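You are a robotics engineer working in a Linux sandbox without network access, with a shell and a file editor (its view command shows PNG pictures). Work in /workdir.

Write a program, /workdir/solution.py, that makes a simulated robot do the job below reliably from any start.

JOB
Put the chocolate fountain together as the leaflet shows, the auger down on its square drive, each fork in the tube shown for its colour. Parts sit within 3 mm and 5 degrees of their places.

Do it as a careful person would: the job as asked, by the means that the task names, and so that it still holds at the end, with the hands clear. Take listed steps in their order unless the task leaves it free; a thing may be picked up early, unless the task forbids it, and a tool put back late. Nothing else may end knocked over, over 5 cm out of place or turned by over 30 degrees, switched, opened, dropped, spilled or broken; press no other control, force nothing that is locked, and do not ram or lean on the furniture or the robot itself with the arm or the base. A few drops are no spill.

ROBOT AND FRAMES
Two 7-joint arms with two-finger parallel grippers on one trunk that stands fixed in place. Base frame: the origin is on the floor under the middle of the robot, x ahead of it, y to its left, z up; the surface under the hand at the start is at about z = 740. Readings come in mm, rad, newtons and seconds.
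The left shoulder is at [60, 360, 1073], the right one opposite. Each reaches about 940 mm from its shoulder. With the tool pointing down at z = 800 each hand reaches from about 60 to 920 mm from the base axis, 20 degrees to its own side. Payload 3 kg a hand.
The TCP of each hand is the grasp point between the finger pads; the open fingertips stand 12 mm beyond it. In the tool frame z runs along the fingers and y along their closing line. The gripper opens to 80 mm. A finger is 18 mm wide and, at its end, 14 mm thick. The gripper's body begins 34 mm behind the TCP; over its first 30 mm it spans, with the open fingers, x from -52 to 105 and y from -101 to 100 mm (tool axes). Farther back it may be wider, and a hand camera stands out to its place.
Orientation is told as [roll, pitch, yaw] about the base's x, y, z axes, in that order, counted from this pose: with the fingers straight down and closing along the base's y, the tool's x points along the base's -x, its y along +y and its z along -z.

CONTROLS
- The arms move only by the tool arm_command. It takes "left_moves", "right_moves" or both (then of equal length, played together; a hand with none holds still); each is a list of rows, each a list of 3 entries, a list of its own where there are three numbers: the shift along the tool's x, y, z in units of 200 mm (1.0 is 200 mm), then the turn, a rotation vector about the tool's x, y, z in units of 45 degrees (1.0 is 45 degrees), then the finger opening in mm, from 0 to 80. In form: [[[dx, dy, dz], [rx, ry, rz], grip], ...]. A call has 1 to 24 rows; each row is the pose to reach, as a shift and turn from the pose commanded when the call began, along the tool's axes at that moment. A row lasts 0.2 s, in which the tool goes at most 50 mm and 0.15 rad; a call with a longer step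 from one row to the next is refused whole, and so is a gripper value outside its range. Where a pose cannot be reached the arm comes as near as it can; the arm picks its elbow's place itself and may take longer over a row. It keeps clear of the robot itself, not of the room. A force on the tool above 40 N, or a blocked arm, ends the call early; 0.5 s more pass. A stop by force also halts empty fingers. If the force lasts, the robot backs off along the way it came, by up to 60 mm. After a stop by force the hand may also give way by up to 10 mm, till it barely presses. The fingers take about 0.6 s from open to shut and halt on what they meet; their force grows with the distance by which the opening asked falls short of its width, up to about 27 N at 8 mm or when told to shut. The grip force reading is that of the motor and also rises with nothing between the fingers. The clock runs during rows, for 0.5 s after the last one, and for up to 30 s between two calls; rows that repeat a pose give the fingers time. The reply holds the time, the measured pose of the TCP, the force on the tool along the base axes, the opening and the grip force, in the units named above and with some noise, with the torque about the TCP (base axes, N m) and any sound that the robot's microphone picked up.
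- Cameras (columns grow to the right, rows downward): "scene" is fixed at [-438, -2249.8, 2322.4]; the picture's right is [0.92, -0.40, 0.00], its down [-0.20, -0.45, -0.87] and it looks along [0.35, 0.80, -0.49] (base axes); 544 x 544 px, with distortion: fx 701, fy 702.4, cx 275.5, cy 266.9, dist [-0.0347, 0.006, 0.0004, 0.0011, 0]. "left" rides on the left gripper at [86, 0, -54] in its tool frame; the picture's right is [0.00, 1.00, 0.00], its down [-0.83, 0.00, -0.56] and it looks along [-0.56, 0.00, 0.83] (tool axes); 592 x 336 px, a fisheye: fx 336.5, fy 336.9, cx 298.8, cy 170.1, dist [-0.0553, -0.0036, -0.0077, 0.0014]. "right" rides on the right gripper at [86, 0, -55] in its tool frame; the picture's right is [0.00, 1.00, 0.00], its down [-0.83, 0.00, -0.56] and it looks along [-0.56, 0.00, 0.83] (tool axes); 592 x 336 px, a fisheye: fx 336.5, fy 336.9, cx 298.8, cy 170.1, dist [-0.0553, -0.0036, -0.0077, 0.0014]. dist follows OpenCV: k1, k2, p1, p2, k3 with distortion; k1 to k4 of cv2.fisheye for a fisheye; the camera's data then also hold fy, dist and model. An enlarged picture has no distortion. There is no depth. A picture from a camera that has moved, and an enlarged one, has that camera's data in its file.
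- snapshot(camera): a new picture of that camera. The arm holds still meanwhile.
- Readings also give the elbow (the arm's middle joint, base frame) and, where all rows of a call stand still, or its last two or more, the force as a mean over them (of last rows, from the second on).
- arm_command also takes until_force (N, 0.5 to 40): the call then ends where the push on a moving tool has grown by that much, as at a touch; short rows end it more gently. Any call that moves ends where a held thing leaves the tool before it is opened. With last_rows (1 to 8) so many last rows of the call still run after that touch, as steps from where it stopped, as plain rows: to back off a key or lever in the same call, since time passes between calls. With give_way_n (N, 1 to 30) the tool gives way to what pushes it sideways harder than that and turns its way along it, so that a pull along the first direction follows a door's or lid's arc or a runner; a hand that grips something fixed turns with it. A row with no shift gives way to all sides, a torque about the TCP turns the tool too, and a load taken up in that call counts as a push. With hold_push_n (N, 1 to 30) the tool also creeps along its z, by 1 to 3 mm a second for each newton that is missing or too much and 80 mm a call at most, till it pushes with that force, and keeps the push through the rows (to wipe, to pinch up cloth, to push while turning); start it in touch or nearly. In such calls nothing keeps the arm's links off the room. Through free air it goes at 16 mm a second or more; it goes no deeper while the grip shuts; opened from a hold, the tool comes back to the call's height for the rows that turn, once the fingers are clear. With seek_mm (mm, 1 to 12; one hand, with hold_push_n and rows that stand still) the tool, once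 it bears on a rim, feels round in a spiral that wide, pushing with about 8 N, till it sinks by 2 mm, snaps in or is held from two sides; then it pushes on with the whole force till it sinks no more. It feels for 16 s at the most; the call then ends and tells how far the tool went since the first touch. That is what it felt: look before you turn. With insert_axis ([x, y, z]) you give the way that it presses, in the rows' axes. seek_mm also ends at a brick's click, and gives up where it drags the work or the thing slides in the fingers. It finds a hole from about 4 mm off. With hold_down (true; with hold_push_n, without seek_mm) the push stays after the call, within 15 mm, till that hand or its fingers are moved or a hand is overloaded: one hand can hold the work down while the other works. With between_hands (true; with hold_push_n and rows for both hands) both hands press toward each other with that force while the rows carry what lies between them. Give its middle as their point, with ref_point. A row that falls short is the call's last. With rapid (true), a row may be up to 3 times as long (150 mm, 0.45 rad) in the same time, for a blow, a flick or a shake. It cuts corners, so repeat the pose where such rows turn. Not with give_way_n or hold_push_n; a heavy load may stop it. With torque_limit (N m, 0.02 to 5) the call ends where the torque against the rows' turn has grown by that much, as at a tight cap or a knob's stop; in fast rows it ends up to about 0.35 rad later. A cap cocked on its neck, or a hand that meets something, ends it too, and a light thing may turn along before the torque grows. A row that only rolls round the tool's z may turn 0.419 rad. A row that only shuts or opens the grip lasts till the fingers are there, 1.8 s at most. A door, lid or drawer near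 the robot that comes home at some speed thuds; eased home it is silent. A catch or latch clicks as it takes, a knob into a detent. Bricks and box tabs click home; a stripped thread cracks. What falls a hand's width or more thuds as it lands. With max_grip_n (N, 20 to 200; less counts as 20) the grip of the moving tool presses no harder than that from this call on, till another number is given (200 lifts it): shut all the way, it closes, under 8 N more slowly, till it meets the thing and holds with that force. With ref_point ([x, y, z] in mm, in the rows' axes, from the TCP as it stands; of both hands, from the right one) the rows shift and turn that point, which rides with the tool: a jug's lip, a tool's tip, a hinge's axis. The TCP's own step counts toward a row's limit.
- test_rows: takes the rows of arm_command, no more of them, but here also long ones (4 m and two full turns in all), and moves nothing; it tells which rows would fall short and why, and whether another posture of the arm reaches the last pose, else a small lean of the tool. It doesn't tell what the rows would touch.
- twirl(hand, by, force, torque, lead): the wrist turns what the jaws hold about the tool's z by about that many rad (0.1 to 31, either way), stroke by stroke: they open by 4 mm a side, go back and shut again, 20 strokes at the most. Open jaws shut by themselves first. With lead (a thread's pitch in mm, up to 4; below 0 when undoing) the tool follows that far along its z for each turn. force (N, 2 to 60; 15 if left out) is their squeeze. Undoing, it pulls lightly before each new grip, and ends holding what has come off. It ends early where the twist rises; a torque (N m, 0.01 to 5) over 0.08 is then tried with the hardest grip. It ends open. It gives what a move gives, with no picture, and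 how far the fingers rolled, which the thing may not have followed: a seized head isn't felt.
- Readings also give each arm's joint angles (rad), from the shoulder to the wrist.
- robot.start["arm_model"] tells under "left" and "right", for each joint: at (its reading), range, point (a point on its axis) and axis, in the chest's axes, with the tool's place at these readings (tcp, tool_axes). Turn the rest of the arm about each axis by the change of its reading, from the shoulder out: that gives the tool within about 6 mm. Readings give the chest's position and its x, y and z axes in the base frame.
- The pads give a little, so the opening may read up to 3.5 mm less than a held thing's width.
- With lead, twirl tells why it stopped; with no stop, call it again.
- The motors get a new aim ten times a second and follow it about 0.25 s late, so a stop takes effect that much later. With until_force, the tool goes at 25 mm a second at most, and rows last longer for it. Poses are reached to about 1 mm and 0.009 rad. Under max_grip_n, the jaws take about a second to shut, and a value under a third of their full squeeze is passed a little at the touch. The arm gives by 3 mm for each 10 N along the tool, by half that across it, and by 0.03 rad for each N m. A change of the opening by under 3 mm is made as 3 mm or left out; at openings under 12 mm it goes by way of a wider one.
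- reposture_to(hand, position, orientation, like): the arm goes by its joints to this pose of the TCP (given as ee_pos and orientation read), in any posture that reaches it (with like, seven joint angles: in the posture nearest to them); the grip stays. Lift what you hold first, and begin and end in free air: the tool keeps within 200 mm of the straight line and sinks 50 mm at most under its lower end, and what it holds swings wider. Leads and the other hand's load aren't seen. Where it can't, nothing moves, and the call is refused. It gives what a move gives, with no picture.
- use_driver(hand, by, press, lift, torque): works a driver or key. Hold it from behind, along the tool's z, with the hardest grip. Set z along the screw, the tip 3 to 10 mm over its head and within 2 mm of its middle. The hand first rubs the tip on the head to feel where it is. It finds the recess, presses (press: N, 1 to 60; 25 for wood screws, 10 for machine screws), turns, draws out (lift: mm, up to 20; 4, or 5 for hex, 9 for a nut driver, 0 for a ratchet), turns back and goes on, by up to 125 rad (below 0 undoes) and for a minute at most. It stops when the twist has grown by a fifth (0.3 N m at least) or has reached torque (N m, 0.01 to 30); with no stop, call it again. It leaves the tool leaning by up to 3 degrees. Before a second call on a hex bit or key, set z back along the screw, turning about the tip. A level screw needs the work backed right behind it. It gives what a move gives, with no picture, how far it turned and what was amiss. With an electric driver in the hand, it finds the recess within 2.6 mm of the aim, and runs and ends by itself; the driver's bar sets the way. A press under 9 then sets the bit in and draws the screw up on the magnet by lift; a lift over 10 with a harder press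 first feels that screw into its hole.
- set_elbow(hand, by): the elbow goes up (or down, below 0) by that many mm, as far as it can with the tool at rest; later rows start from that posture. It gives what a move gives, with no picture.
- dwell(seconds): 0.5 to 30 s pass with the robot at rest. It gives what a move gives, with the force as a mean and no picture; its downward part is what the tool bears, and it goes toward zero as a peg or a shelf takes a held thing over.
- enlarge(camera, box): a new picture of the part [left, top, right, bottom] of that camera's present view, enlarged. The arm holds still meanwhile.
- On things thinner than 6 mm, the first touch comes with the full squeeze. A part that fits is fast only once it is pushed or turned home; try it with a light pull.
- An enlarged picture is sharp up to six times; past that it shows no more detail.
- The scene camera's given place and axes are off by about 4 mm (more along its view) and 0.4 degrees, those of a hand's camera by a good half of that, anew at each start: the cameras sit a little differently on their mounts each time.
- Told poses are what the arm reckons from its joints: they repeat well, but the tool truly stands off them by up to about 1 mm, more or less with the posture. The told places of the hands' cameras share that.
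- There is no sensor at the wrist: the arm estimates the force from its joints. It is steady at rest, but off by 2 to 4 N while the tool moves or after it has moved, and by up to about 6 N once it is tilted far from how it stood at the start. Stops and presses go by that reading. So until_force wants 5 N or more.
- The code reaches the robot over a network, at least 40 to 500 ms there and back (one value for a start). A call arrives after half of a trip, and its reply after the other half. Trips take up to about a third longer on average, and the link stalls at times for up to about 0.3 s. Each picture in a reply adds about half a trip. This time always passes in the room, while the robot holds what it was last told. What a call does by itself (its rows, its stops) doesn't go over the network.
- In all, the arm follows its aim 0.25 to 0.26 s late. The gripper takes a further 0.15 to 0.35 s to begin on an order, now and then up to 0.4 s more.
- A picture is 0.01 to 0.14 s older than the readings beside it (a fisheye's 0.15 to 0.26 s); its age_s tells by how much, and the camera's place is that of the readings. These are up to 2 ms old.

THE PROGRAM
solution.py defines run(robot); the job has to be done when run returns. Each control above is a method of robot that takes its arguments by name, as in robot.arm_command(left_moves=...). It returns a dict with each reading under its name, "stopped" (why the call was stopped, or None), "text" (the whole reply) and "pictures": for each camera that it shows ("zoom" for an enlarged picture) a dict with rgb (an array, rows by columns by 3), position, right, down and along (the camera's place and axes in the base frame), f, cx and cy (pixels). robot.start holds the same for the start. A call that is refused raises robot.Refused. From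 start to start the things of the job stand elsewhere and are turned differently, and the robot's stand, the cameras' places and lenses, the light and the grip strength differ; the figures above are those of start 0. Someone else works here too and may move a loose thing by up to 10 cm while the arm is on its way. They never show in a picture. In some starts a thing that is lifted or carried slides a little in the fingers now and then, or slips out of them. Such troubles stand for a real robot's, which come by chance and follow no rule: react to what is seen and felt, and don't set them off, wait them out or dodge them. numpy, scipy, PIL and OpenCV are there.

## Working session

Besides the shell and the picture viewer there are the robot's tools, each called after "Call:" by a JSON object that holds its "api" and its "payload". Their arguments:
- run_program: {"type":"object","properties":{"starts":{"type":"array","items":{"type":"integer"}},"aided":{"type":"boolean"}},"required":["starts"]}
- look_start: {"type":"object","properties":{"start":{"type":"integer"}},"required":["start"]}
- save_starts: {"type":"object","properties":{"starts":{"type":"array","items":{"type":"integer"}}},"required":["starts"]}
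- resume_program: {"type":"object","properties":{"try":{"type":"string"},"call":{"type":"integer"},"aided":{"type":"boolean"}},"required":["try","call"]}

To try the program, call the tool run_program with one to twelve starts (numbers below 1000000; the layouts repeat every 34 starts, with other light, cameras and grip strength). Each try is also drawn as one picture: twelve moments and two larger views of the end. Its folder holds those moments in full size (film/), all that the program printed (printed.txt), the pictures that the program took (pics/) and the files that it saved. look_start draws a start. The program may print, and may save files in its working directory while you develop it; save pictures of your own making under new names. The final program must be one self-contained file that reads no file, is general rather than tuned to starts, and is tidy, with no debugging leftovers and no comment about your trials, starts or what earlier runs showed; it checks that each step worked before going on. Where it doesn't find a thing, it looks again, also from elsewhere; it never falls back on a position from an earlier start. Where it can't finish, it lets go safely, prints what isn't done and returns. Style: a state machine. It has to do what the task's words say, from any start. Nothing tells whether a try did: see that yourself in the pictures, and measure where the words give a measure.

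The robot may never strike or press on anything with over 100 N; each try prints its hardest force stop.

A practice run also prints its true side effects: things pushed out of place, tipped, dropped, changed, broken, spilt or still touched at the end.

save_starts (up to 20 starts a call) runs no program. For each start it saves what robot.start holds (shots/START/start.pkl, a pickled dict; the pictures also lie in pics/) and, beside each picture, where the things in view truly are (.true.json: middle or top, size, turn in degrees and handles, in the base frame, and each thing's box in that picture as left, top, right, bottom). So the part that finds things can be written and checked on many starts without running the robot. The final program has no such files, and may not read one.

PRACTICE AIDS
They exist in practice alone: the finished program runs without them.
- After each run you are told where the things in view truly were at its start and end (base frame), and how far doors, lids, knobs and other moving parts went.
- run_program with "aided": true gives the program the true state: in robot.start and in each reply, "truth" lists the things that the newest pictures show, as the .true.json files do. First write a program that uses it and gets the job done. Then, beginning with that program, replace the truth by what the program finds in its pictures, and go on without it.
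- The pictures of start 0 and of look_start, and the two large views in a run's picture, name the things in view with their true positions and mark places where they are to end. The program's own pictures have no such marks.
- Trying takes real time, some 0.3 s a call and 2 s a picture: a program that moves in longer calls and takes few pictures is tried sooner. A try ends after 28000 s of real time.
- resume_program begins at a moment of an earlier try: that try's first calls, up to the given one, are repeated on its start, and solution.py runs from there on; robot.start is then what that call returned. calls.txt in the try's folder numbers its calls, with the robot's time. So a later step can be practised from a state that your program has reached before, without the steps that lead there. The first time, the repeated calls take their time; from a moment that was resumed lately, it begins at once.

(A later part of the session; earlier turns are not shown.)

```bash
cd /workdir; ls; wc -l src/*.py src_v1/*.py; ls dev; cat src/a_head.py src/b_geom.py
```

```text
__pycache__
dev
old
pics
runs
shots
solution.py
src
src_v1
start0
v
    93 src/a_head.py
   242 src/b_geom.py
   312 src/c_view.py
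   146 src/d_survey.py
   194 src/e_space.py
   233 src/f_plan.py
   128 src/g_rig.py
   366 src/h_job.py
    84 src_v1/a_head.py
   186 src_v1/b_geom.py
   201 src_v1/c_view.py
   146 src_v1/d_survey.py
   194 src_v1/e_space.py
   233 src_v1/f_plan.py
   128 src_v1/g_rig.py
   366 src_v1/h_job.py
  3252 total
b1.py
b2.py
b3.py
build.sh
common.py
e1.py
e2.py
e3.py
e4.py
e5.py
e6.py
e7.py
e8.py
ed.py
kin.py
lay.py
lib0.py
lib1.py
m2.py
m3.py
meas.py
mont.py
mos.py
ov.py
p1.py
p2.py
p3.py
p4.py
p5.py
p6.py
show.py
sum.py
t1.py
t2.py
t3.py
t4.py
t5.py
t6.py
t7.py
t8.py
v1.py
v2.py
v3.py
v4.py
v5.py
v6.py
v7.py
v8.py
v9.py
wrap.py
x1.py
x2.py
x3.py
x4.py
"""Assembles the chocolate fountain of the leaflet with two arms.

Lengths are in mm and angles in degrees. A pose is [x, y, z, yaw, pitch] of the TCP: the fingers
always close along a level line, yaw is the heading from the hand's camera to the TCP (it is not
wrapped, so it also tells how far the wrist is wound), and a positive pitch raises the camera.
"""
import functools
import itertools
from collections import Counter, namedtuple

import cv2
import numpy as np
from scipy.ndimage import minimum_filter1d
from scipy.optimize import least_squares
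from scipy.sparse.csgraph import dijkstra
from scipy.spatial.transform import Rotation

HANDS = ("left", "right")
OTHER = {"left": "right", "right": "left"}
SIDE = {"left": 1.0, "right": -1.0}
AXES = np.eye(3)
UP = AXES[2]
TABLE = 740.0

# A hand's camera in the tool's axes: its place, and a line of sight that passes clear of the fingers.
CAMERA, SIGHT = np.array([86.0, 0.0, -54.0]), np.array([-0.5, 0.0, 0.866])


class Trouble(Exception):
    """A step has not worked out."""


# ------------------------------------------------------------------------------------- the kit

# Heights count from a thing's foot. width: what the fingers close on, with their tips depth below its top.
# body: (radius, from, to, and maybe x, y) of the cylinders that enclose it. section: (radius, height) along
# its surface, up the outside. marks: the rings that show from afar.
Kind = namedtuple("Kind", "height width depth body section marks", defaults=[()] * 3)

TUBE_PLACES = [(126.0, y) for y in (57.0, 19.0, -19.0, -57.0)]
TUBE_TOP = 94.0


def tier(height, skirt):
    shares = np.linspace(1, 0, 6)
    dome = np.stack([22.55 + (skirt - 22.55) * shares, (height - 12) * (1 - shares ** 1.7)], -1)
    inside = (dome * [0.85, 0.9])[:0:-1]
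    return Kind(height, 45.0, 11.0, ((skirt, 0, 12), (0.8 * skirt, 12, 22), (23, 22, height)),
                ((19.15, height - 1), *inside, *dome, (22.55, height), (19.15, height), (19.15, height - 1)),
                ((19.2, height), (skirt, 0)))


KINDS = {
    "base": Kind(100.0, 0.0, 0.0, ((76, 0, 40), (72, 40, 85), (15, 85, 115), (14, 14, 65, 0, -76),
                                   *((8, 0, TUBE_TOP, *place) for place in TUBE_PLACES),
                                   *((36, 0, 14, x, y) for x in (-55, 60, 117) for y in (-55, 55))),
                 ((0, 85), (14.4, 85), (14.4, 97), (12.4, 100), (0, 100)), ((15, 97), (64, 85))),
    "basin": Kind(30.0, 36.4, 13.0, ((75, 0, 15), (95, 15, 40)),
                  ((15.2, 0), (62, 0), (74, 6), (86, 20), (94.4, 40), (92.2, 40), (83, 22), (72, 9), (60, 3), (22.5, 3),
                   (22.5, 16), (18.7, 16), (18.5, 26), (17.4, 30), (15.2, 30), (15.2, 1)), ((93.2, 40), (93.2, 40), (15, 30))),
    "riser": Kind(69.0, 36.4, 22.0, ((23, 0, 40), (19, 40, 69)),
                  ((19.2, 14), (19.2, 0), (22.5, 0), (22.5, 40), (18.5, 40), (18.5, 66), (17.5, 69), (15.3, 69), (15.3, 14)),
                  ((15, 69), (15, 69), (22.5, 40))),
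    "large": tier(36.0, 66.0),
    "medium": tier(34.0, 53.0),
    "small": tier(33.0, 40.0),
    "crown": Kind(33.0, 57.0, 14.0, ((23, 0, 20), (29, 20, 33)),
                  ((19.2, 14), (19.2, 0), (22.5, 0), (22.5, 18), (29.05, 33), (27.35, 33), (21, 20), (19.2, 14)), ((28.3, 33),)),
    "auger": Kind(205.0, 14.0, 17.0, ((14, 0, 170), (7, 170, 205)),
                  ((0, 0), (7.4, 0), (7.4, 21), (5.5, 25), (5.5, 179), (7, 180.5), (7, 202), (6.4, 204.4), (0, 204.4))),
    "fork": Kind(144.0, 13.0, 17.0, ((3.5, 0, 74), (6.5, 74, 144)), ((2, 23), (2, 61))),
    "pot": Kind(75.0, 0.0, 0.0, ((26, 0, 15), (19, 15, 75)), ((26, 0), (26, 3), (18.6, 30), (18.6, 75), (16, 75), (16, 8)), ((17, 75), (26, 2))),
    "tube": Kind(0.0, 0.0, 0.0, (), ((8, -3), (8, 0), (5.5, 0), (5.5, -3))),
}
TIERS = ("large", "medium", "small")
HOLLOW, SLIM = ("basin", "riser", "crown", *TIERS), ("auger", "fork")
LYING_TILTS = {"riser": 90.0, "crown": 79.0, "small": 118.0, "auger": 90.0, "fork": 90.0}
HANDLE_LENGTH = 70.0
FORK_BEDS = (20.0, 6.5)
POT_FLOOR = 8.0
FLIGHT_RADIUS, FLIGHT_PITCH, FLIGHT_TOP, FLIGHT_TURNS = 13.8, 25.83, -36.4, 6

# The leaflet's steps: each part, and how high over the table its top stands once it is seated.
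STEPS = (("basin", 115.0), ("riser", 170.0), ("large", 157.0), ("riser", 226.0), ("medium", 213.0),
         ("riser", 282.0), ("small", 269.0), ("auger", 304.0), ("crown", 302.0))

# The leaflet leans on its stand. Its plan shows the forks in a column, the one at the base's +y on top.
LEAFLET_WIDTH, LEAFLET_LENGTH, LEAFLET_DEPTH, LEAFLET_LEAN = 420.0, 297.0, 193.0, 27.0
MARKS_ASIDE, MARKS_UP = 155.0, np.array([68.7, 54.4, 40.1, 25.9])

# The hues of the handles, and of what else lies about.
COLOURS = {"red": (1.95, -1.36), "yellow": (2.15, 1.36), "green": (0.1, 1.76), "blue": (-1.1, 0.0)}
NEUTRALS = {"wood": (0.8, 0.2), "dark wood": (1.4, 0.16), "steel": (0.15, 0.1)}


# ------------------------------------------------------------------------------------ geometry

def norm(v):
    return np.linalg.norm(v, axis=-1)


def unit(v):
    return v / np.maximum(norm(v), 1e-9)[..., None]


def dot(a, b):
    return (a * b).sum(-1)


def wrap(angle, period=360.0):
    return (angle + period / 2) % period - period / 2


def heading(yaw):
    a = np.radians(yaw)
    return np.stack([np.cos(a), np.sin(a), 0 * a], -1)


def bearing(v):
    return np.degrees(np.arctan2(v[..., 1], v[..., 0]))


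def turned(yaw):
    return Rotation.from_euler("z", yaw, degrees=True).as_matrix()


def frame_about(up, ahead):
    """Axes as columns, with z along up and x as near to ahead as can be."""
    side = unit(np.cross(up, ahead))
    return np.stack([np.cross(side, up), side, up], -1)


def leaning(up):
    """Axes as columns, with z along up and y level."""
    return frame_about(up, UP + 1e-4 * AXES[0])


def pose_of(tcp, yaw, pitch):
    """A pose, or an array of them."""
    return np.stack(np.broadcast_arrays(*np.moveaxis(np.asarray(tcp, float), -1, 0), yaw, pitch), -1)


def tool_axes(pose):
    """The tool's x, y and z as columns."""
    ahead, pitch = heading(pose[..., 3]), np.radians(pose[..., 4])[..., None]
    return np.stack([UP * np.sin(pitch) - ahead * np.cos(pitch), heading(pose[..., 3] + 90),
                     -UP * np.cos(pitch) - ahead * np.sin(pitch)], -1)


def shifted(pose, shift):
    return pose_of(pose[..., :3] + shift, pose[..., 3], pose[..., 4])


def backed(pose, by=55.0):
    """The pose from which a hand looks at what it is about to grip, and to which it draws back."""
    return shifted(pose, -by * tool_axes(pose)[..., 2])


def sampled(image, pixels):
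    """A picture's values at places given as column and row."""
    count = pixels.size // 2
    grid = np.zeros((count // 2048 + 1, 2048, 2), np.float32)
    grid.reshape(-1, 2)[:count] = pixels.reshape(-1, 2)
    values = cv2.remap(image, grid, None, cv2.INTER_LINEAR, borderMode=cv2.BORDER_REPLICATE)
    return values.reshape(grid.size // 2, -1)[:count].reshape(pixels.shape[:-1] + image.shape[2:])


def shoulder(hand):
    return np.array([60.0, 360.0 * SIDE[hand], 1073.0])


# -------------------------------------------------------------------------------------- things

# A wire is a pair of arrays: points on a thing's edges, and the directions along them. What shows
# depends on the eye, which is given in the thing's own axes.
GRAZING = -0.6


def circle(radius, height, count):
    angles = np.arange(count) * 360.0 / count
    return radius * heading(angles) + height * UP, heading(angles + 90)


def segment(a, b, count):
    return np.linspace(a, b, count), np.tile(unit(b - a), (count, 1))


def joined(wires):
    return tuple(np.concatenate(part) for part in zip(*wires))


@functools.cache
def section_field(kind):
    """How far places lie outside a kind's section, two to the mm from 100 under its foot."""
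    corners = (np.array(KINDS[kind].section) + [0, 100]) * 2
    solid = cv2.fillPoly(np.zeros((800, 400), np.uint8), [corners.round().astype(np.int32)], 1)
    return (cv2.distanceTransform(1 - solid, cv2.DIST_L2, 5) - cv2.distanceTransform(solid, cv2.DIST_L2, 5) + solid) / 2


def section_distance(kind, points):
    return sampled(section_field(kind), 2 * np.stack([np.hypot(points[..., 0], points[..., 1]), points[..., 2] + 100], -1))


def rays(points, eye):
    return points[:, None] + np.arange(2, 140, 1.2)[:, None] * unit(eye - points)[:, None]


def turned_wire(kind, eye):
    """The creases and the outline of a kind's section, as far as it doesn't hide them itself."""
    section, height = np.array(KINDS[kind].section, float), KINDS[kind].height
    steps, eye = np.diff(section, axis=0), eye + height * UP
    sharp = dot(unit(steps[1:]), unit(steps[:-1])) < 0.85
    wires = [circle(radius, z, int(np.clip(3 * radius, 24, 48))) for radius, z in section[1:-1][sharp]]
    for start, step in zip(section, steps):
        count = 1 + int(norm(step) / 3.5)
        r, z = (start + (np.arange(count)[:, None] + 0.5) / count * step).T
        grazing = (r + step[0] / (step[1] or 1e-9) * (eye[2] - z)) / (norm(eye[:2]) + 1e-9)
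        r, z, aside = r[np.abs(grazing) < 1], z[np.abs(grazing) < 1], np.degrees(np.arccos(grazing[np.abs(grazing) < 1]))
        for out in (heading(bearing(eye) - aside), heading(bearing(eye) + aside)):
            points = r[:, None] * out + z[:, None] * UP
            wires.append((points, unit(np.cross(step[1] * out - step[0] * UP, eye - points))))
    points, along = joined(wires)
    shown = section_distance(kind, rays(points, eye)).min(1) > GRAZING
    return points[shown] - height * UP, along[shown]


def rod(a, b, radius, eye, count=8):
    along = unit(b - a)
    toward = eye - a - along * dot(eye - a, along)
    near = min(radius / norm(toward), 0.9)
    sides = [radius * (near * unit(toward) + way * np.sqrt(1 - near ** 2) * np.cross(along, unit(toward))) for way in (-1, 1)]
    return joined(segment(a + side, b + side, count) for side in sides)


def tube_wires():
    rims = [circle(radius, TUBE_TOP - KINDS["base"].height, 24) for radius, _ in KINDS["tube"].section[1:-1]]
    return [(points + np.r_[place, 0], along) for place in TUBE_PLACES for points, along in rims]


def flight_wires(eye):
    """The rim of the auger's flight, a right-handed screw that ends on top along x."""
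    angles = -np.arange(0, 360 * FLIGHT_TURNS, 9.0)
    points = FLIGHT_RADIUS * heading(angles) + UP * (FLIGHT_TOP + FLIGHT_PITCH * angles / 360)[:, None]
    along = unit(2 * np.pi * FLIGHT_RADIUS * heading(angles + 90) + FLIGHT_PITCH * UP)
    near = points[:, :2] @ eye[:2] > 0
    return [(points[near] - below * UP, along[near]) for below in (0.0, 1.6)]


def tine_wires(eye):
    return [rod(np.array([0, 2.9 * way, -128.0]), np.array([0, 2.7 * way, -141.0]), 0.65, eye, 3) for way in (-1, 1)]


def handle_wires(eye):
    """The outline of a fork's handle, a rounded square bar."""
    rounding, middle = 2.2, -HANDLE_LENGTH / 2 * UP
    half = np.array([KINDS["fork"].width, KINDS["fork"].width, HANDLE_LENGTH]) / 2
    corners = (half - rounding) * np.array(list(itertools.product((-1, 1), repeat=3))) + middle
    seen = (corners - eye) @ frame_about(unit(middle - eye), np.array([0.3, 1.0, 0.2]))
    outline = corners[cv2.convexHull((seen[:, :2] / seen[:, 2:]).astype(np.float32), returnPoints=False)[:, 0]]
    wires = []
    for a, b in zip(outline, np.roll(outline, 1, 0)):
        out = unit(np.cross(b - a, a - eye))
        out *= rounding * np.sign(dot(out, a - middle))
        wires.append(segment(a + out, b + out, 20 if norm(b - a) > 20 else 8))
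    return wires


class Thing:
    """Something of the kit, placed by the middle of its top and by its axes, with z from foot to top."""

    def __init__(self, kind, top, axes=AXES, colour=None):
        self.kind, self.top, self.axes, self.colour = kind, np.asarray(top, float), axes, colour
        self.shape, self.up = KINDS[kind], axes[:, 2]
        self.foot = self.top - self.shape.height * self.up
        self.middle, self.tilt = (self.top + self.foot) / 2, np.degrees(np.arccos(np.clip(self.up[2], -1, 1)))
        self.lying = abs(self.up[2]) < 0.7
        self.inspected = False
        self.name = f"{colour} fork" if colour else f"{kind} tier" if kind in TIERS else kind

    def at(self, top, axes=None):
        return Thing(self.kind, top, self.axes if axes is None else axes, self.colour)

    def laid(self, middle, up, spin=0.0):
        """The thing with its middle at a place and its top toward up."""
        return self.at(middle + self.shape.height / 2 * up, leaning(up) @ turned(spin))

    def into(self, origin, axes):
        return self.at((self.top - origin) @ axes, axes.T @ self.axes)

    def out_of(self, origin, axes):
        return self.at(origin + axes @ self.top, axes @ self.axes)

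    def wire(self, camera, among=()):
        """The edges that show from a place, in the base frame, without those that other things hide."""
        eye = (camera - self.top) @ self.axes
        wires = [turned_wire(self.kind, eye)]
        if self.kind == "base":
            wires += tube_wires()
        elif self.kind == "auger":
            wires += flight_wires(eye)
        elif self.kind == "fork":
            wires += handle_wires(eye) + tine_wires(eye)
        points, along = (part @ self.axes.T for part in joined(wires))
        sight, shown = rays(self.top + points, camera), np.ones(len(points), bool)
        for other in among:
            if norm(other.top - self.top) > 0.01:
                shown &= other.distance(sight).min(1) > GRAZING
        shown |= shown.sum() < 12
        return self.top + points[shown], along[shown]

    def distance(self, points):
        points = ((points - self.foot) @ self.axes).astype(np.float32)
        if self.kind in HOLLOW:
            return section_distance(self.kind, points)
        (x, y, z), least = np.moveaxis(points, -1, 0), np.inf
        for radius, low, high, *aside in self.shape.body:
            a, b = (np.hypot(x - aside[0], y - aside[1]) if aside else np.hypot(x, y)) - radius, np.maximum(low - z, z - high)
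            least = np.minimum(least, np.hypot(np.maximum(a, 0), np.maximum(b, 0)) + np.minimum(np.maximum(a, b), 0))
        return least

    def drop(self, up):
        """How far it reaches under its middle when its top is toward up."""
        outline = self.shape.section if self.kind in HOLLOW else [(r, z) for r, *ends in self.shape.body for z in ends]
        radius, height = np.array(outline, float).T
        return (radius * norm(up[..., :2])[..., None] + (self.shape.height / 2 - height) * up[..., 2:]).max(-1)

    def balls(self):
        """Balls (x, y, z, radius) along the edges of its body."""
        balls = []
        for radius, low, high, *aside in self.shape.body:
            size = min(radius if radius < 15 else 7.0, (high - low) / 2)
            for z in np.linspace(low + size, high - size, 1 + int((high - low) / 18)):
                ring = circle(radius - size, z, 1 + int((radius - size) / 4))[0] + np.r_[aside or (0, 0), 0]
                balls += [np.r_[self.foot + self.axes @ point, size] for point in ring]
        return np.array(balls)
```

```bash
cd /workdir; cat src/c_view.py
```

```text
# ------------------------------------------------------------------------------------ pictures

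class View:
    """A picture of a hand's camera. mount: the camera's shift and turn from where it is told to be."""

    def __init__(self, picture, tcp, axes, opening, mount):
        self.picture, self.tcp, self.tool = picture, tcp, axes
        self.rgb = np.asarray(picture["rgb"])
        self.focal = np.array([picture["f"], picture.get("fy", picture["f"])])
        self.centre = np.array([picture["cx"], picture["cy"]])
        self.remount(mount)
        self.log = np.log(cv2.GaussianBlur(self.rgb.astype(np.float32), (0, 0), 0.7) + 8)
        self.open, self.blurred = self._beside_fingers(opening), {}

    def remount(self, mount):
        told = np.array([self.picture[k] for k in ("right", "down", "along")], float).T
        self.place = np.asarray(self.picture["position"], float) + told @ mount[:3]
        self.axes = told @ Rotation.from_rotvec(np.radians(mount[3:])).as_matrix()

    def project(self, points):
        p = (points - self.place) @ self.axes
        if self.picture.get("model") != "fisheye":
            return p[..., :2] / np.maximum(p[..., 2:], 1.0) * self.focal + self.centre
        off = norm(p[..., :2])[..., None] + 1e-9
        angle = np.minimum(np.arctan2(off, p[..., 2:]), 1.3)
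        k, a = self.picture["dist"], angle * angle
        return angle * (1 + a * (k[0] + a * (k[1] + a * (k[2] + a * k[3])))) * p[..., :2] / off * self.focal + self.centre

    def scale(self, point):
        """Pixels per mm at a point."""
        return self.focal[0] / norm(point - self.place)

    def sees(self, pixels):
        return sampled(self.open, pixels) > 0.99

    def edges(self, blur):
        """Edges as doubled directions; their length nears 1 as the contrast grows."""
        blur = max(round(blur * 2) / 2, 0.8)
        if blur not in self.blurred:
            t = doubled_edges(cv2.GaussianBlur(features(self.log), (0, 0), blur))
            contrast = np.sqrt(norm(t)) * 2.5 * np.hypot(blur, 1.2)
            self.blurred[blur] = (unit(t) * (self.open * contrast / (contrast + 0.15))[..., None]).astype(np.float32)
        return self.blurred[blur]

    def _beside_fingers(self, opening):
        mask = np.zeros(self.rgb.shape[:2], np.float32)
        mask[2:-2, 2:-2] = 1
        sections = ((13, -1, 15), (-11, -1, 16), (-24, 7, 27), (-40, 7, 27))
        for side in (-1, 1):
            for pair in zip(sections, sections[1:]):
                corners = np.array([[x, side * (opening / 2 + y), z] for z, *ys in pair for y in ys for x in (-11, 11)])
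                outline = np.clip(self.project(self.tcp + corners @ self.tool.T), -2e4, 2e4).astype(np.int32)
                cv2.fillConvexPoly(mask, cv2.convexHull(outline), 0.0)
        return mask


def features(log):
    """Brightness, warmth (red over blue) and greenness of a picture in log colours."""
    mix = np.array([[0.35, 1.5, -0.75], [0.45, 0.0, 1.5], [0.2, -1.5, -0.75]], np.float32)
    return log @ mix


def hue(log):
    return features(log)[..., 1:] * np.float32([1, 2])


def tint(log, colour):
    """From -1 to 1: how much nearer a pixel is to this handle colour than to any other colour."""
    hues = hue(log)
    gaps = {name: norm(hues - np.float32(value)) for name, value in {**COLOURS, **NEUTRALS}.items()}
    own = gaps.pop(colour)
    other = np.min(list(gaps.values()), 0)
    return (other - own) / (other + own)


def doubled_edges(image):
    """For each pixel its squared gradient, as a vector at twice its angle."""
    gx, gy = (cv2.Sobel(image, -1, *order) / 8 for order in ((1, 0), (0, 1)))
    return np.stack([dot(gx, gx) - dot(gy, gy), 2 * dot(gx, gy)], -1)


Fit = namedtuple("Fit", "thing score")


def fit(view, thing, shifts, turns=(), pivot=None, among=()):
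    """Lays a thing on the edges of a view. It may go by each of the shifts and turns (base axes), either way."""
    moves = np.array([np.r_[shift, 0, 0, 0] for shift in shifts] + [np.r_[0, 0, 0, np.radians(turn)] for turn in turns])
    pivot = thing.top if pivot is None else pivot
    points, along = thing.wire(view.place, among)
    scale, chance = view.scale(points.mean(0)), np.random.default_rng(0)

    def placed(amounts, at=points):
        change = np.atleast_2d(amounts) @ moves
        turn = Rotation.from_rotvec(change[:, 3:]).as_matrix()
        return view.project(pivot + change[:, None, :3] + (at - pivot) @ turn.transpose(0, 2, 1))

    def linear(amounts):
        pixels = placed(amounts)[0]
        normal = unit(placed(amounts, points + 0.1 * along)[0] - pixels)[:, ::-1] * [1, -1]
        rates = dot(placed(amounts + 0.01 * np.eye(len(moves))) - pixels, normal).T * 100 / scale
        return pixels, normal, np.stack([normal[:, 0] ** 2 - normal[:, 1] ** 2, 2 * normal[:, 0] * normal[:, 1]], -1), rates

    kept = np.zeros((1, len(moves)))
    for blur, count, spread in ((0.7, 1500 * len(moves), None), (0.45, 2000, 0.8), (0.25, 1000, 0.35)):
        _, _, doubled, rates = linear(kept[0])
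        if spread is None:
            trials = chance.uniform(-1, 1, (count, len(moves)))
        else:
            shape = np.linalg.inv(rates.T @ rates / len(rates) / spread ** 2 + 9 * np.eye(len(moves)))
            trials = kept[np.arange(count) % len(kept)] + chance.multivariate_normal(0 * kept[0], shape, count)
        trials, some = np.clip(np.r_[kept, trials], -1, 1), slice(None, None, 1 + len(points) // 150)
        scores = dot(sampled(view.edges(blur * scale), placed(trials, points[some])), doubled[some]).mean(1)
        kept = trials[np.argsort(0.01 * dot(trials, trials) - scores)[:count // 100]]

    amounts, edges = kept[0], view.edges(0.15 * scale)
    for window in (0.6, 0.5, 0.4, 0.4):
        pixels, normal, doubled, rates = linear(amounts)
        offsets = np.linspace(-window, window, 25)
        strength = dot(sampled(edges, pixels[:, None] + scale * offsets[:, None] * normal[:, None]), doubled[:, None])
        off = offsets[strength.argmax(1)]
        weight = np.maximum(strength.max(1), 0) ** 2 * (np.abs(off) < window) / (1 + (off / 0.25) ** 2)
        weight *= 600 / (weight.sum() + 1)
        amounts = amounts + np.linalg.solve(rates.T * weight @ rates + 4 * np.eye(len(moves)), rates.T @ (weight * off) - 4 * amounts)
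    seen = view.sees(pixels)
    change = amounts @ moves
    moved = thing.at(thing.top - pivot).out_of(pivot + change[:3], Rotation.from_rotvec(change[3:]).as_matrix())
    return Fit(moved, float(strength[:, 6:-6].max(1).sum() / max(seen.sum(), 0.4 * len(seen))))


def best(options):
    """The fit or errand with the highest score."""
    return max(options, key=lambda option: option.score)


class Search:
    """Seeks a thing in any pose, in several views at once, by the edges that known things don't account for.

    A guess is the thing's middle, the way its top points, and its spin about that.
    """

    STEP, POINTS = 7.5, 56

    def __init__(self, views, thing, known):
        self.views, self.thing, self.known, self.chance = views, thing, known, np.random.default_rng(0)
        self.gates = [self._gate(view) for view in views]
        distance = np.clip(min(norm(view.place - thing.middle) for view in views), 220, 400)
        self.spins = np.arange(0.0, 360.0, 20.0) if thing.kind in SLIM else np.zeros(1)
        outlines = [[self._outline(spin, slant, distance) for spin in self.spins] for slant in np.arange(0, 181, self.STEP)]
        self.points, self.doubled = np.moveaxis(np.array(outlines, np.complex64), 2, 0)

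    def _outline(self, spin, slant, distance):
        """Points spread over its edges as they show from this side, and their doubled normals."""
        along, across, toward = Rotation.from_euler("yz", [slant, spin], degrees=True).as_matrix().T
        eye = distance * toward
        points, ways = self.thing.at(self.thing.shape.height / 2 * UP, AXES).wire(eye)
        flat, ahead = (p @ (1j * across - along) * distance / (distance - p @ toward) for p in (points, points + 0.1 * ways))
        chosen, apart = [], np.full(len(flat), np.inf)
        for _ in range(self.POINTS):
            chosen.append(apart.argmax())
            apart = np.minimum(apart, np.abs(flat - flat[chosen[-1]]))
        return flat[chosen], -np.exp(2j * np.angle(ahead - flat))[chosen]

    def _gate(self, view):
        """How much each pixel's edge counts: little on known things, and for a fork most beside its colour."""
        gate, reach = np.ones_like(view.open), 1 + 2 * int(1 + 2 * view.scale(self.thing.middle))
        if self.thing.colour:
            return 0.4 + 0.6 * cv2.dilate(np.float32(tint(view.log, self.thing.colour) > 0.1), np.ones((reach, reach)))
        for other in self.known:
            points, ways = other.wire(view.place, self.known)
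            half = 0.07 * norm(points - other.middle)[:, None] * ways
            strokes = np.clip(view.project(np.stack([points - half, points + half], 1)), -1e4, 1e4)
            cv2.polylines(gate, strokes.round().astype(np.int32), False, 0.3, reach)
        return gate

    def scores(self, guesses, blur):
        total, weight = np.zeros(len(guesses)), np.full(len(guesses), 0.15)
        for view, gate in zip(self.views, self.gates):
            inside = np.flatnonzero(view.sees(view.project(guesses[:, :3])))
            if not len(inside):
                continue
            image = np.dstack([view.edges(blur * np.median(view.scale(guesses[inside, :3]))) * gate[..., None], view.open])
            for some in np.array_split(inside, 1 + len(inside) // 20000):
                middle, up = guesses[some, :3], guesses[some, 3:6]
                toward = unit(view.place - middle)
                along, eye = unit(up - toward * dot(up, toward)[:, None]), (toward[:, None] @ leaning(up))[:, 0]
                side = (np.rint(np.degrees(np.arccos(np.clip(eye[:, 2], -1, 1))) / self.STEP).astype(int),
                        np.rint((bearing(eye) - guesses[some, 6]) / 360 * len(self.spins)).astype(int) % len(self.spins))
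                centre, a, b = ((view.project(middle + shift) @ [1, 1j])[:, None] for shift in (0, along, np.cross(along, toward)))
                pixels = np.complex64(centre) + np.complex64(a - centre) * self.points[side].real + np.complex64(b - centre) * self.points[side].imag
                x, y, seen = np.moveaxis(sampled(image, pixels.view(np.float32).reshape(len(some), -1, 2)), -1, 0)
                match = ((x - 1j * y) * self.doubled[side]).mean(1) * np.exp(2j * np.angle(a - centre))[:, 0]
                sharp = np.minimum(view.scale(middle), 1.0)
                total[some] += sharp * match.real
                weight[some] += sharp * seen.mean(1)
        return total / weight

    def _tolls(self, guesses):
        """For sinking into the table or a known thing, and less so for floating over them."""
        middle, up = guesses[:, :3], guesses[:, 3:6]
        core = np.concatenate([circle(0.75 * radius, (low + high - self.thing.shape.height) / 2, 6)[0] for radius, low, high in self.thing.shape.body])
        points = middle[:, None] + core @ leaning(up).transpose(0, 2, 1)
        over = middle[:, 2] - self.thing.drop(up) - TABLE
        apart = np.min([other.distance(points).min(1) for other in self.known], 0)
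        return 0.02 * np.maximum(-2 - np.minimum(over, apart), 0) + 0.002 * np.clip(np.minimum(over, apart - 15), 0, 40)

    def resting(self, places):
        """Guesses at these places: in the poses in which it rests on the table, or in any pose on top of things."""
        count, kind = len(places), self.thing.kind
        stable = [LYING_TILTS.get(kind, 0.0)] * 3 + [0.0, 180.0] * (kind in HOLLOW)
        askew = self.chance.random(count) < 0.5
        tilt = np.radians(self.chance.choice(stable, count) + askew * self.chance.normal(0, 25, count))
        up = np.sin(tilt)[:, None] * heading(self.chance.uniform(0, 360, count)) + np.cos(tilt)[:, None] * UP
        under = np.max([np.where(norm(places - other.middle[:2]) < other.shape.body[0][0] + 15, other.top[2] - TABLE, 15)
                        for other in self.known], 0)
        return np.c_[places, TABLE + self.thing.drop(up) + askew * under * self.chance.random(count), up, self.chance.uniform(0, 360, count)]

    def around(self, guesses, spread, count):
        size = max(self.thing.shape.height / 2, *(body[0] for body in self.thing.shape.body))
        steps = self.chance.normal(0, spread, (count, 7)) * [1, 1, 1, 1 / size, 1 / size, 1 / size, 15]
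        guesses = guesses[np.arange(count) % len(guesses)] + steps
        guesses[:, 3:6] = unit(guesses[:, 3:6])
        if self.thing.kind == "auger":
            screwed = self.chance.normal(0, 8, count) * (self.chance.random(count) < 0.3)
            guesses += screwed[:, None] * np.c_[guesses[:, 3:6], np.zeros((count, 3)), np.full(count, 360 / FLIGHT_PITCH)]
        return guesses

    def leads(self, guesses, blurs):
        """Fits at different places, the best first, from guesses that are sifted and refined at these blurs."""
        for blur in blurs:
            scores = self.scores(guesses, blur)
            order = np.argsort(-scores)[:30000]
            guesses, scores, groups = guesses[order], scores[order] - self._tolls(guesses[order]), []
            while len(groups) < 24 and scores.max() > -1:
                near = np.flatnonzero(norm((guesses - guesses[scores.argmax()])[:, :6] * [1, 1, 1, 25, 25, 25]) < 25)
                groups.append((scores.max(), guesses[near[np.argsort(-scores[near])[:25]]]))
                scores[near] = -np.inf
            kept = np.concatenate([group for _, group in groups])
            guesses = np.r_[kept, self.around(kept, blur, 20000), self.around(kept, 0.4 * blur, 20000)]
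        return [Fit(self.thing.laid(group[0, :3], group[0, 3:6], group[0, 6]), score) for score, group in groups]

    def anywhere(self, low, high):
        """Leads on the whole table; it is sought most closely where it was last."""
        places = np.r_[self.chance.uniform(low, high, (1000000, 2)), self.chance.normal(self.thing.middle[:2], 70, (400000, 2))]
        return self.leads(self.resting(places), BLURS)

    def nearby(self, spread):
        """The best fit near the place where it is thought to be."""
        middle, up = self.thing.middle, self.thing.up
        guesses = np.r_[self.around(np.array([np.r_[middle, up, 0], np.r_[middle, -up, 0]]), spread, 60000),
                        self.resting(self.chance.normal(middle[:2], 1.5 * spread, (60000, 2)))]
        return self.leads(guesses, (2.0, 1.5, 1.2, 1.0, 0.8, 0.6))[0]


class Plan:
    """Several views laid on level planes: rows run along x and columns along y."""

    def __init__(self, views, low, high, step):
        self.views, self.low, self.step = views, np.asarray(low, float), step
        self.grid = np.stack(np.meshgrid(*(np.arange(a, b, step) for a, b in zip(low, high)), indexing="ij"), -1)
        self.fields = {}
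        self.wood = np.median(np.concatenate([features(log)[weight > 0.3] for log, weight in self.layers(0.0)]), 0)

    def layers(self, height):
        points = np.concatenate([self.grid, np.full(self.grid.shape[:2] + (1,), TABLE + height)], -1)
        for view in self.views:
            pixels = view.project(points).astype(np.float32)
            steep = (view.place[2] - TABLE - height) / norm(points - view.place)
            yield sampled(view.log, pixels), (view.sees(pixels) * np.maximum(steep - 0.4, 0)).astype(np.float32)

    def field(self, height):
        """Edges at this height, as doubled directions of length up to 1, and how well each place is seen."""
        if height not in self.fields:
            edges = seen = 0
            for log, weight in self.layers(height):
                t = doubled_edges(features(log)) * np.float32([-1, 1])
                edges = edges + t * (weight / (norm(t) + 0.05 ** 2))[..., None]
                seen = seen + weight
            self.fields[height] = edges, seen
        return self.fields[height]

    def ring(self, radius, height):
        """For each place, how much of a ring about it shows as an edge."""
        edges, seen = self.field(height)
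        reach = int(radius / self.step) + 3
        x, y = np.mgrid[-reach:reach + 1, -reach:reach + 1] * self.step
        band = np.exp(-0.5 * ((np.hypot(x, y) - radius) / (0.7 * self.step)) ** 2).astype(np.float32)
        band /= band.sum()
        angle = 2 * np.arctan2(y, x)

        def summed(image, kernel):
            return cv2.filter2D(image, -1, kernel.astype(np.float32), borderType=cv2.BORDER_CONSTANT)
        return (summed(edges[..., 0], band * np.cos(angle)) + summed(edges[..., 1], band * np.sin(angle))) / (summed(seen, band) + 0.12)

    def score(self, kind, lift=0.0):
        """For each place, how well an upright thing of this kind shows there, with its foot lift over the table."""
        return np.mean([self.ring(radius, height + lift) for radius, height in KINDS[kind].marks], 0)

    def share(self, height, test):
        """For each place, the share of the views in which test(log colours) holds."""
        hits = seen = 0
        for log, weight in self.layers(height):
            hits, seen = hits + weight * test(log), seen + weight
        return hits / (seen + 0.02)

    def at(self, image, points):
        return sampled(image.astype(np.float32), ((points[..., :2] - self.low) / self.step)[..., ::-1])

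    def peak(self, image):
        index = np.unravel_index(np.argmax(image), image.shape)
        return self.grid[index], float(image[index])
```

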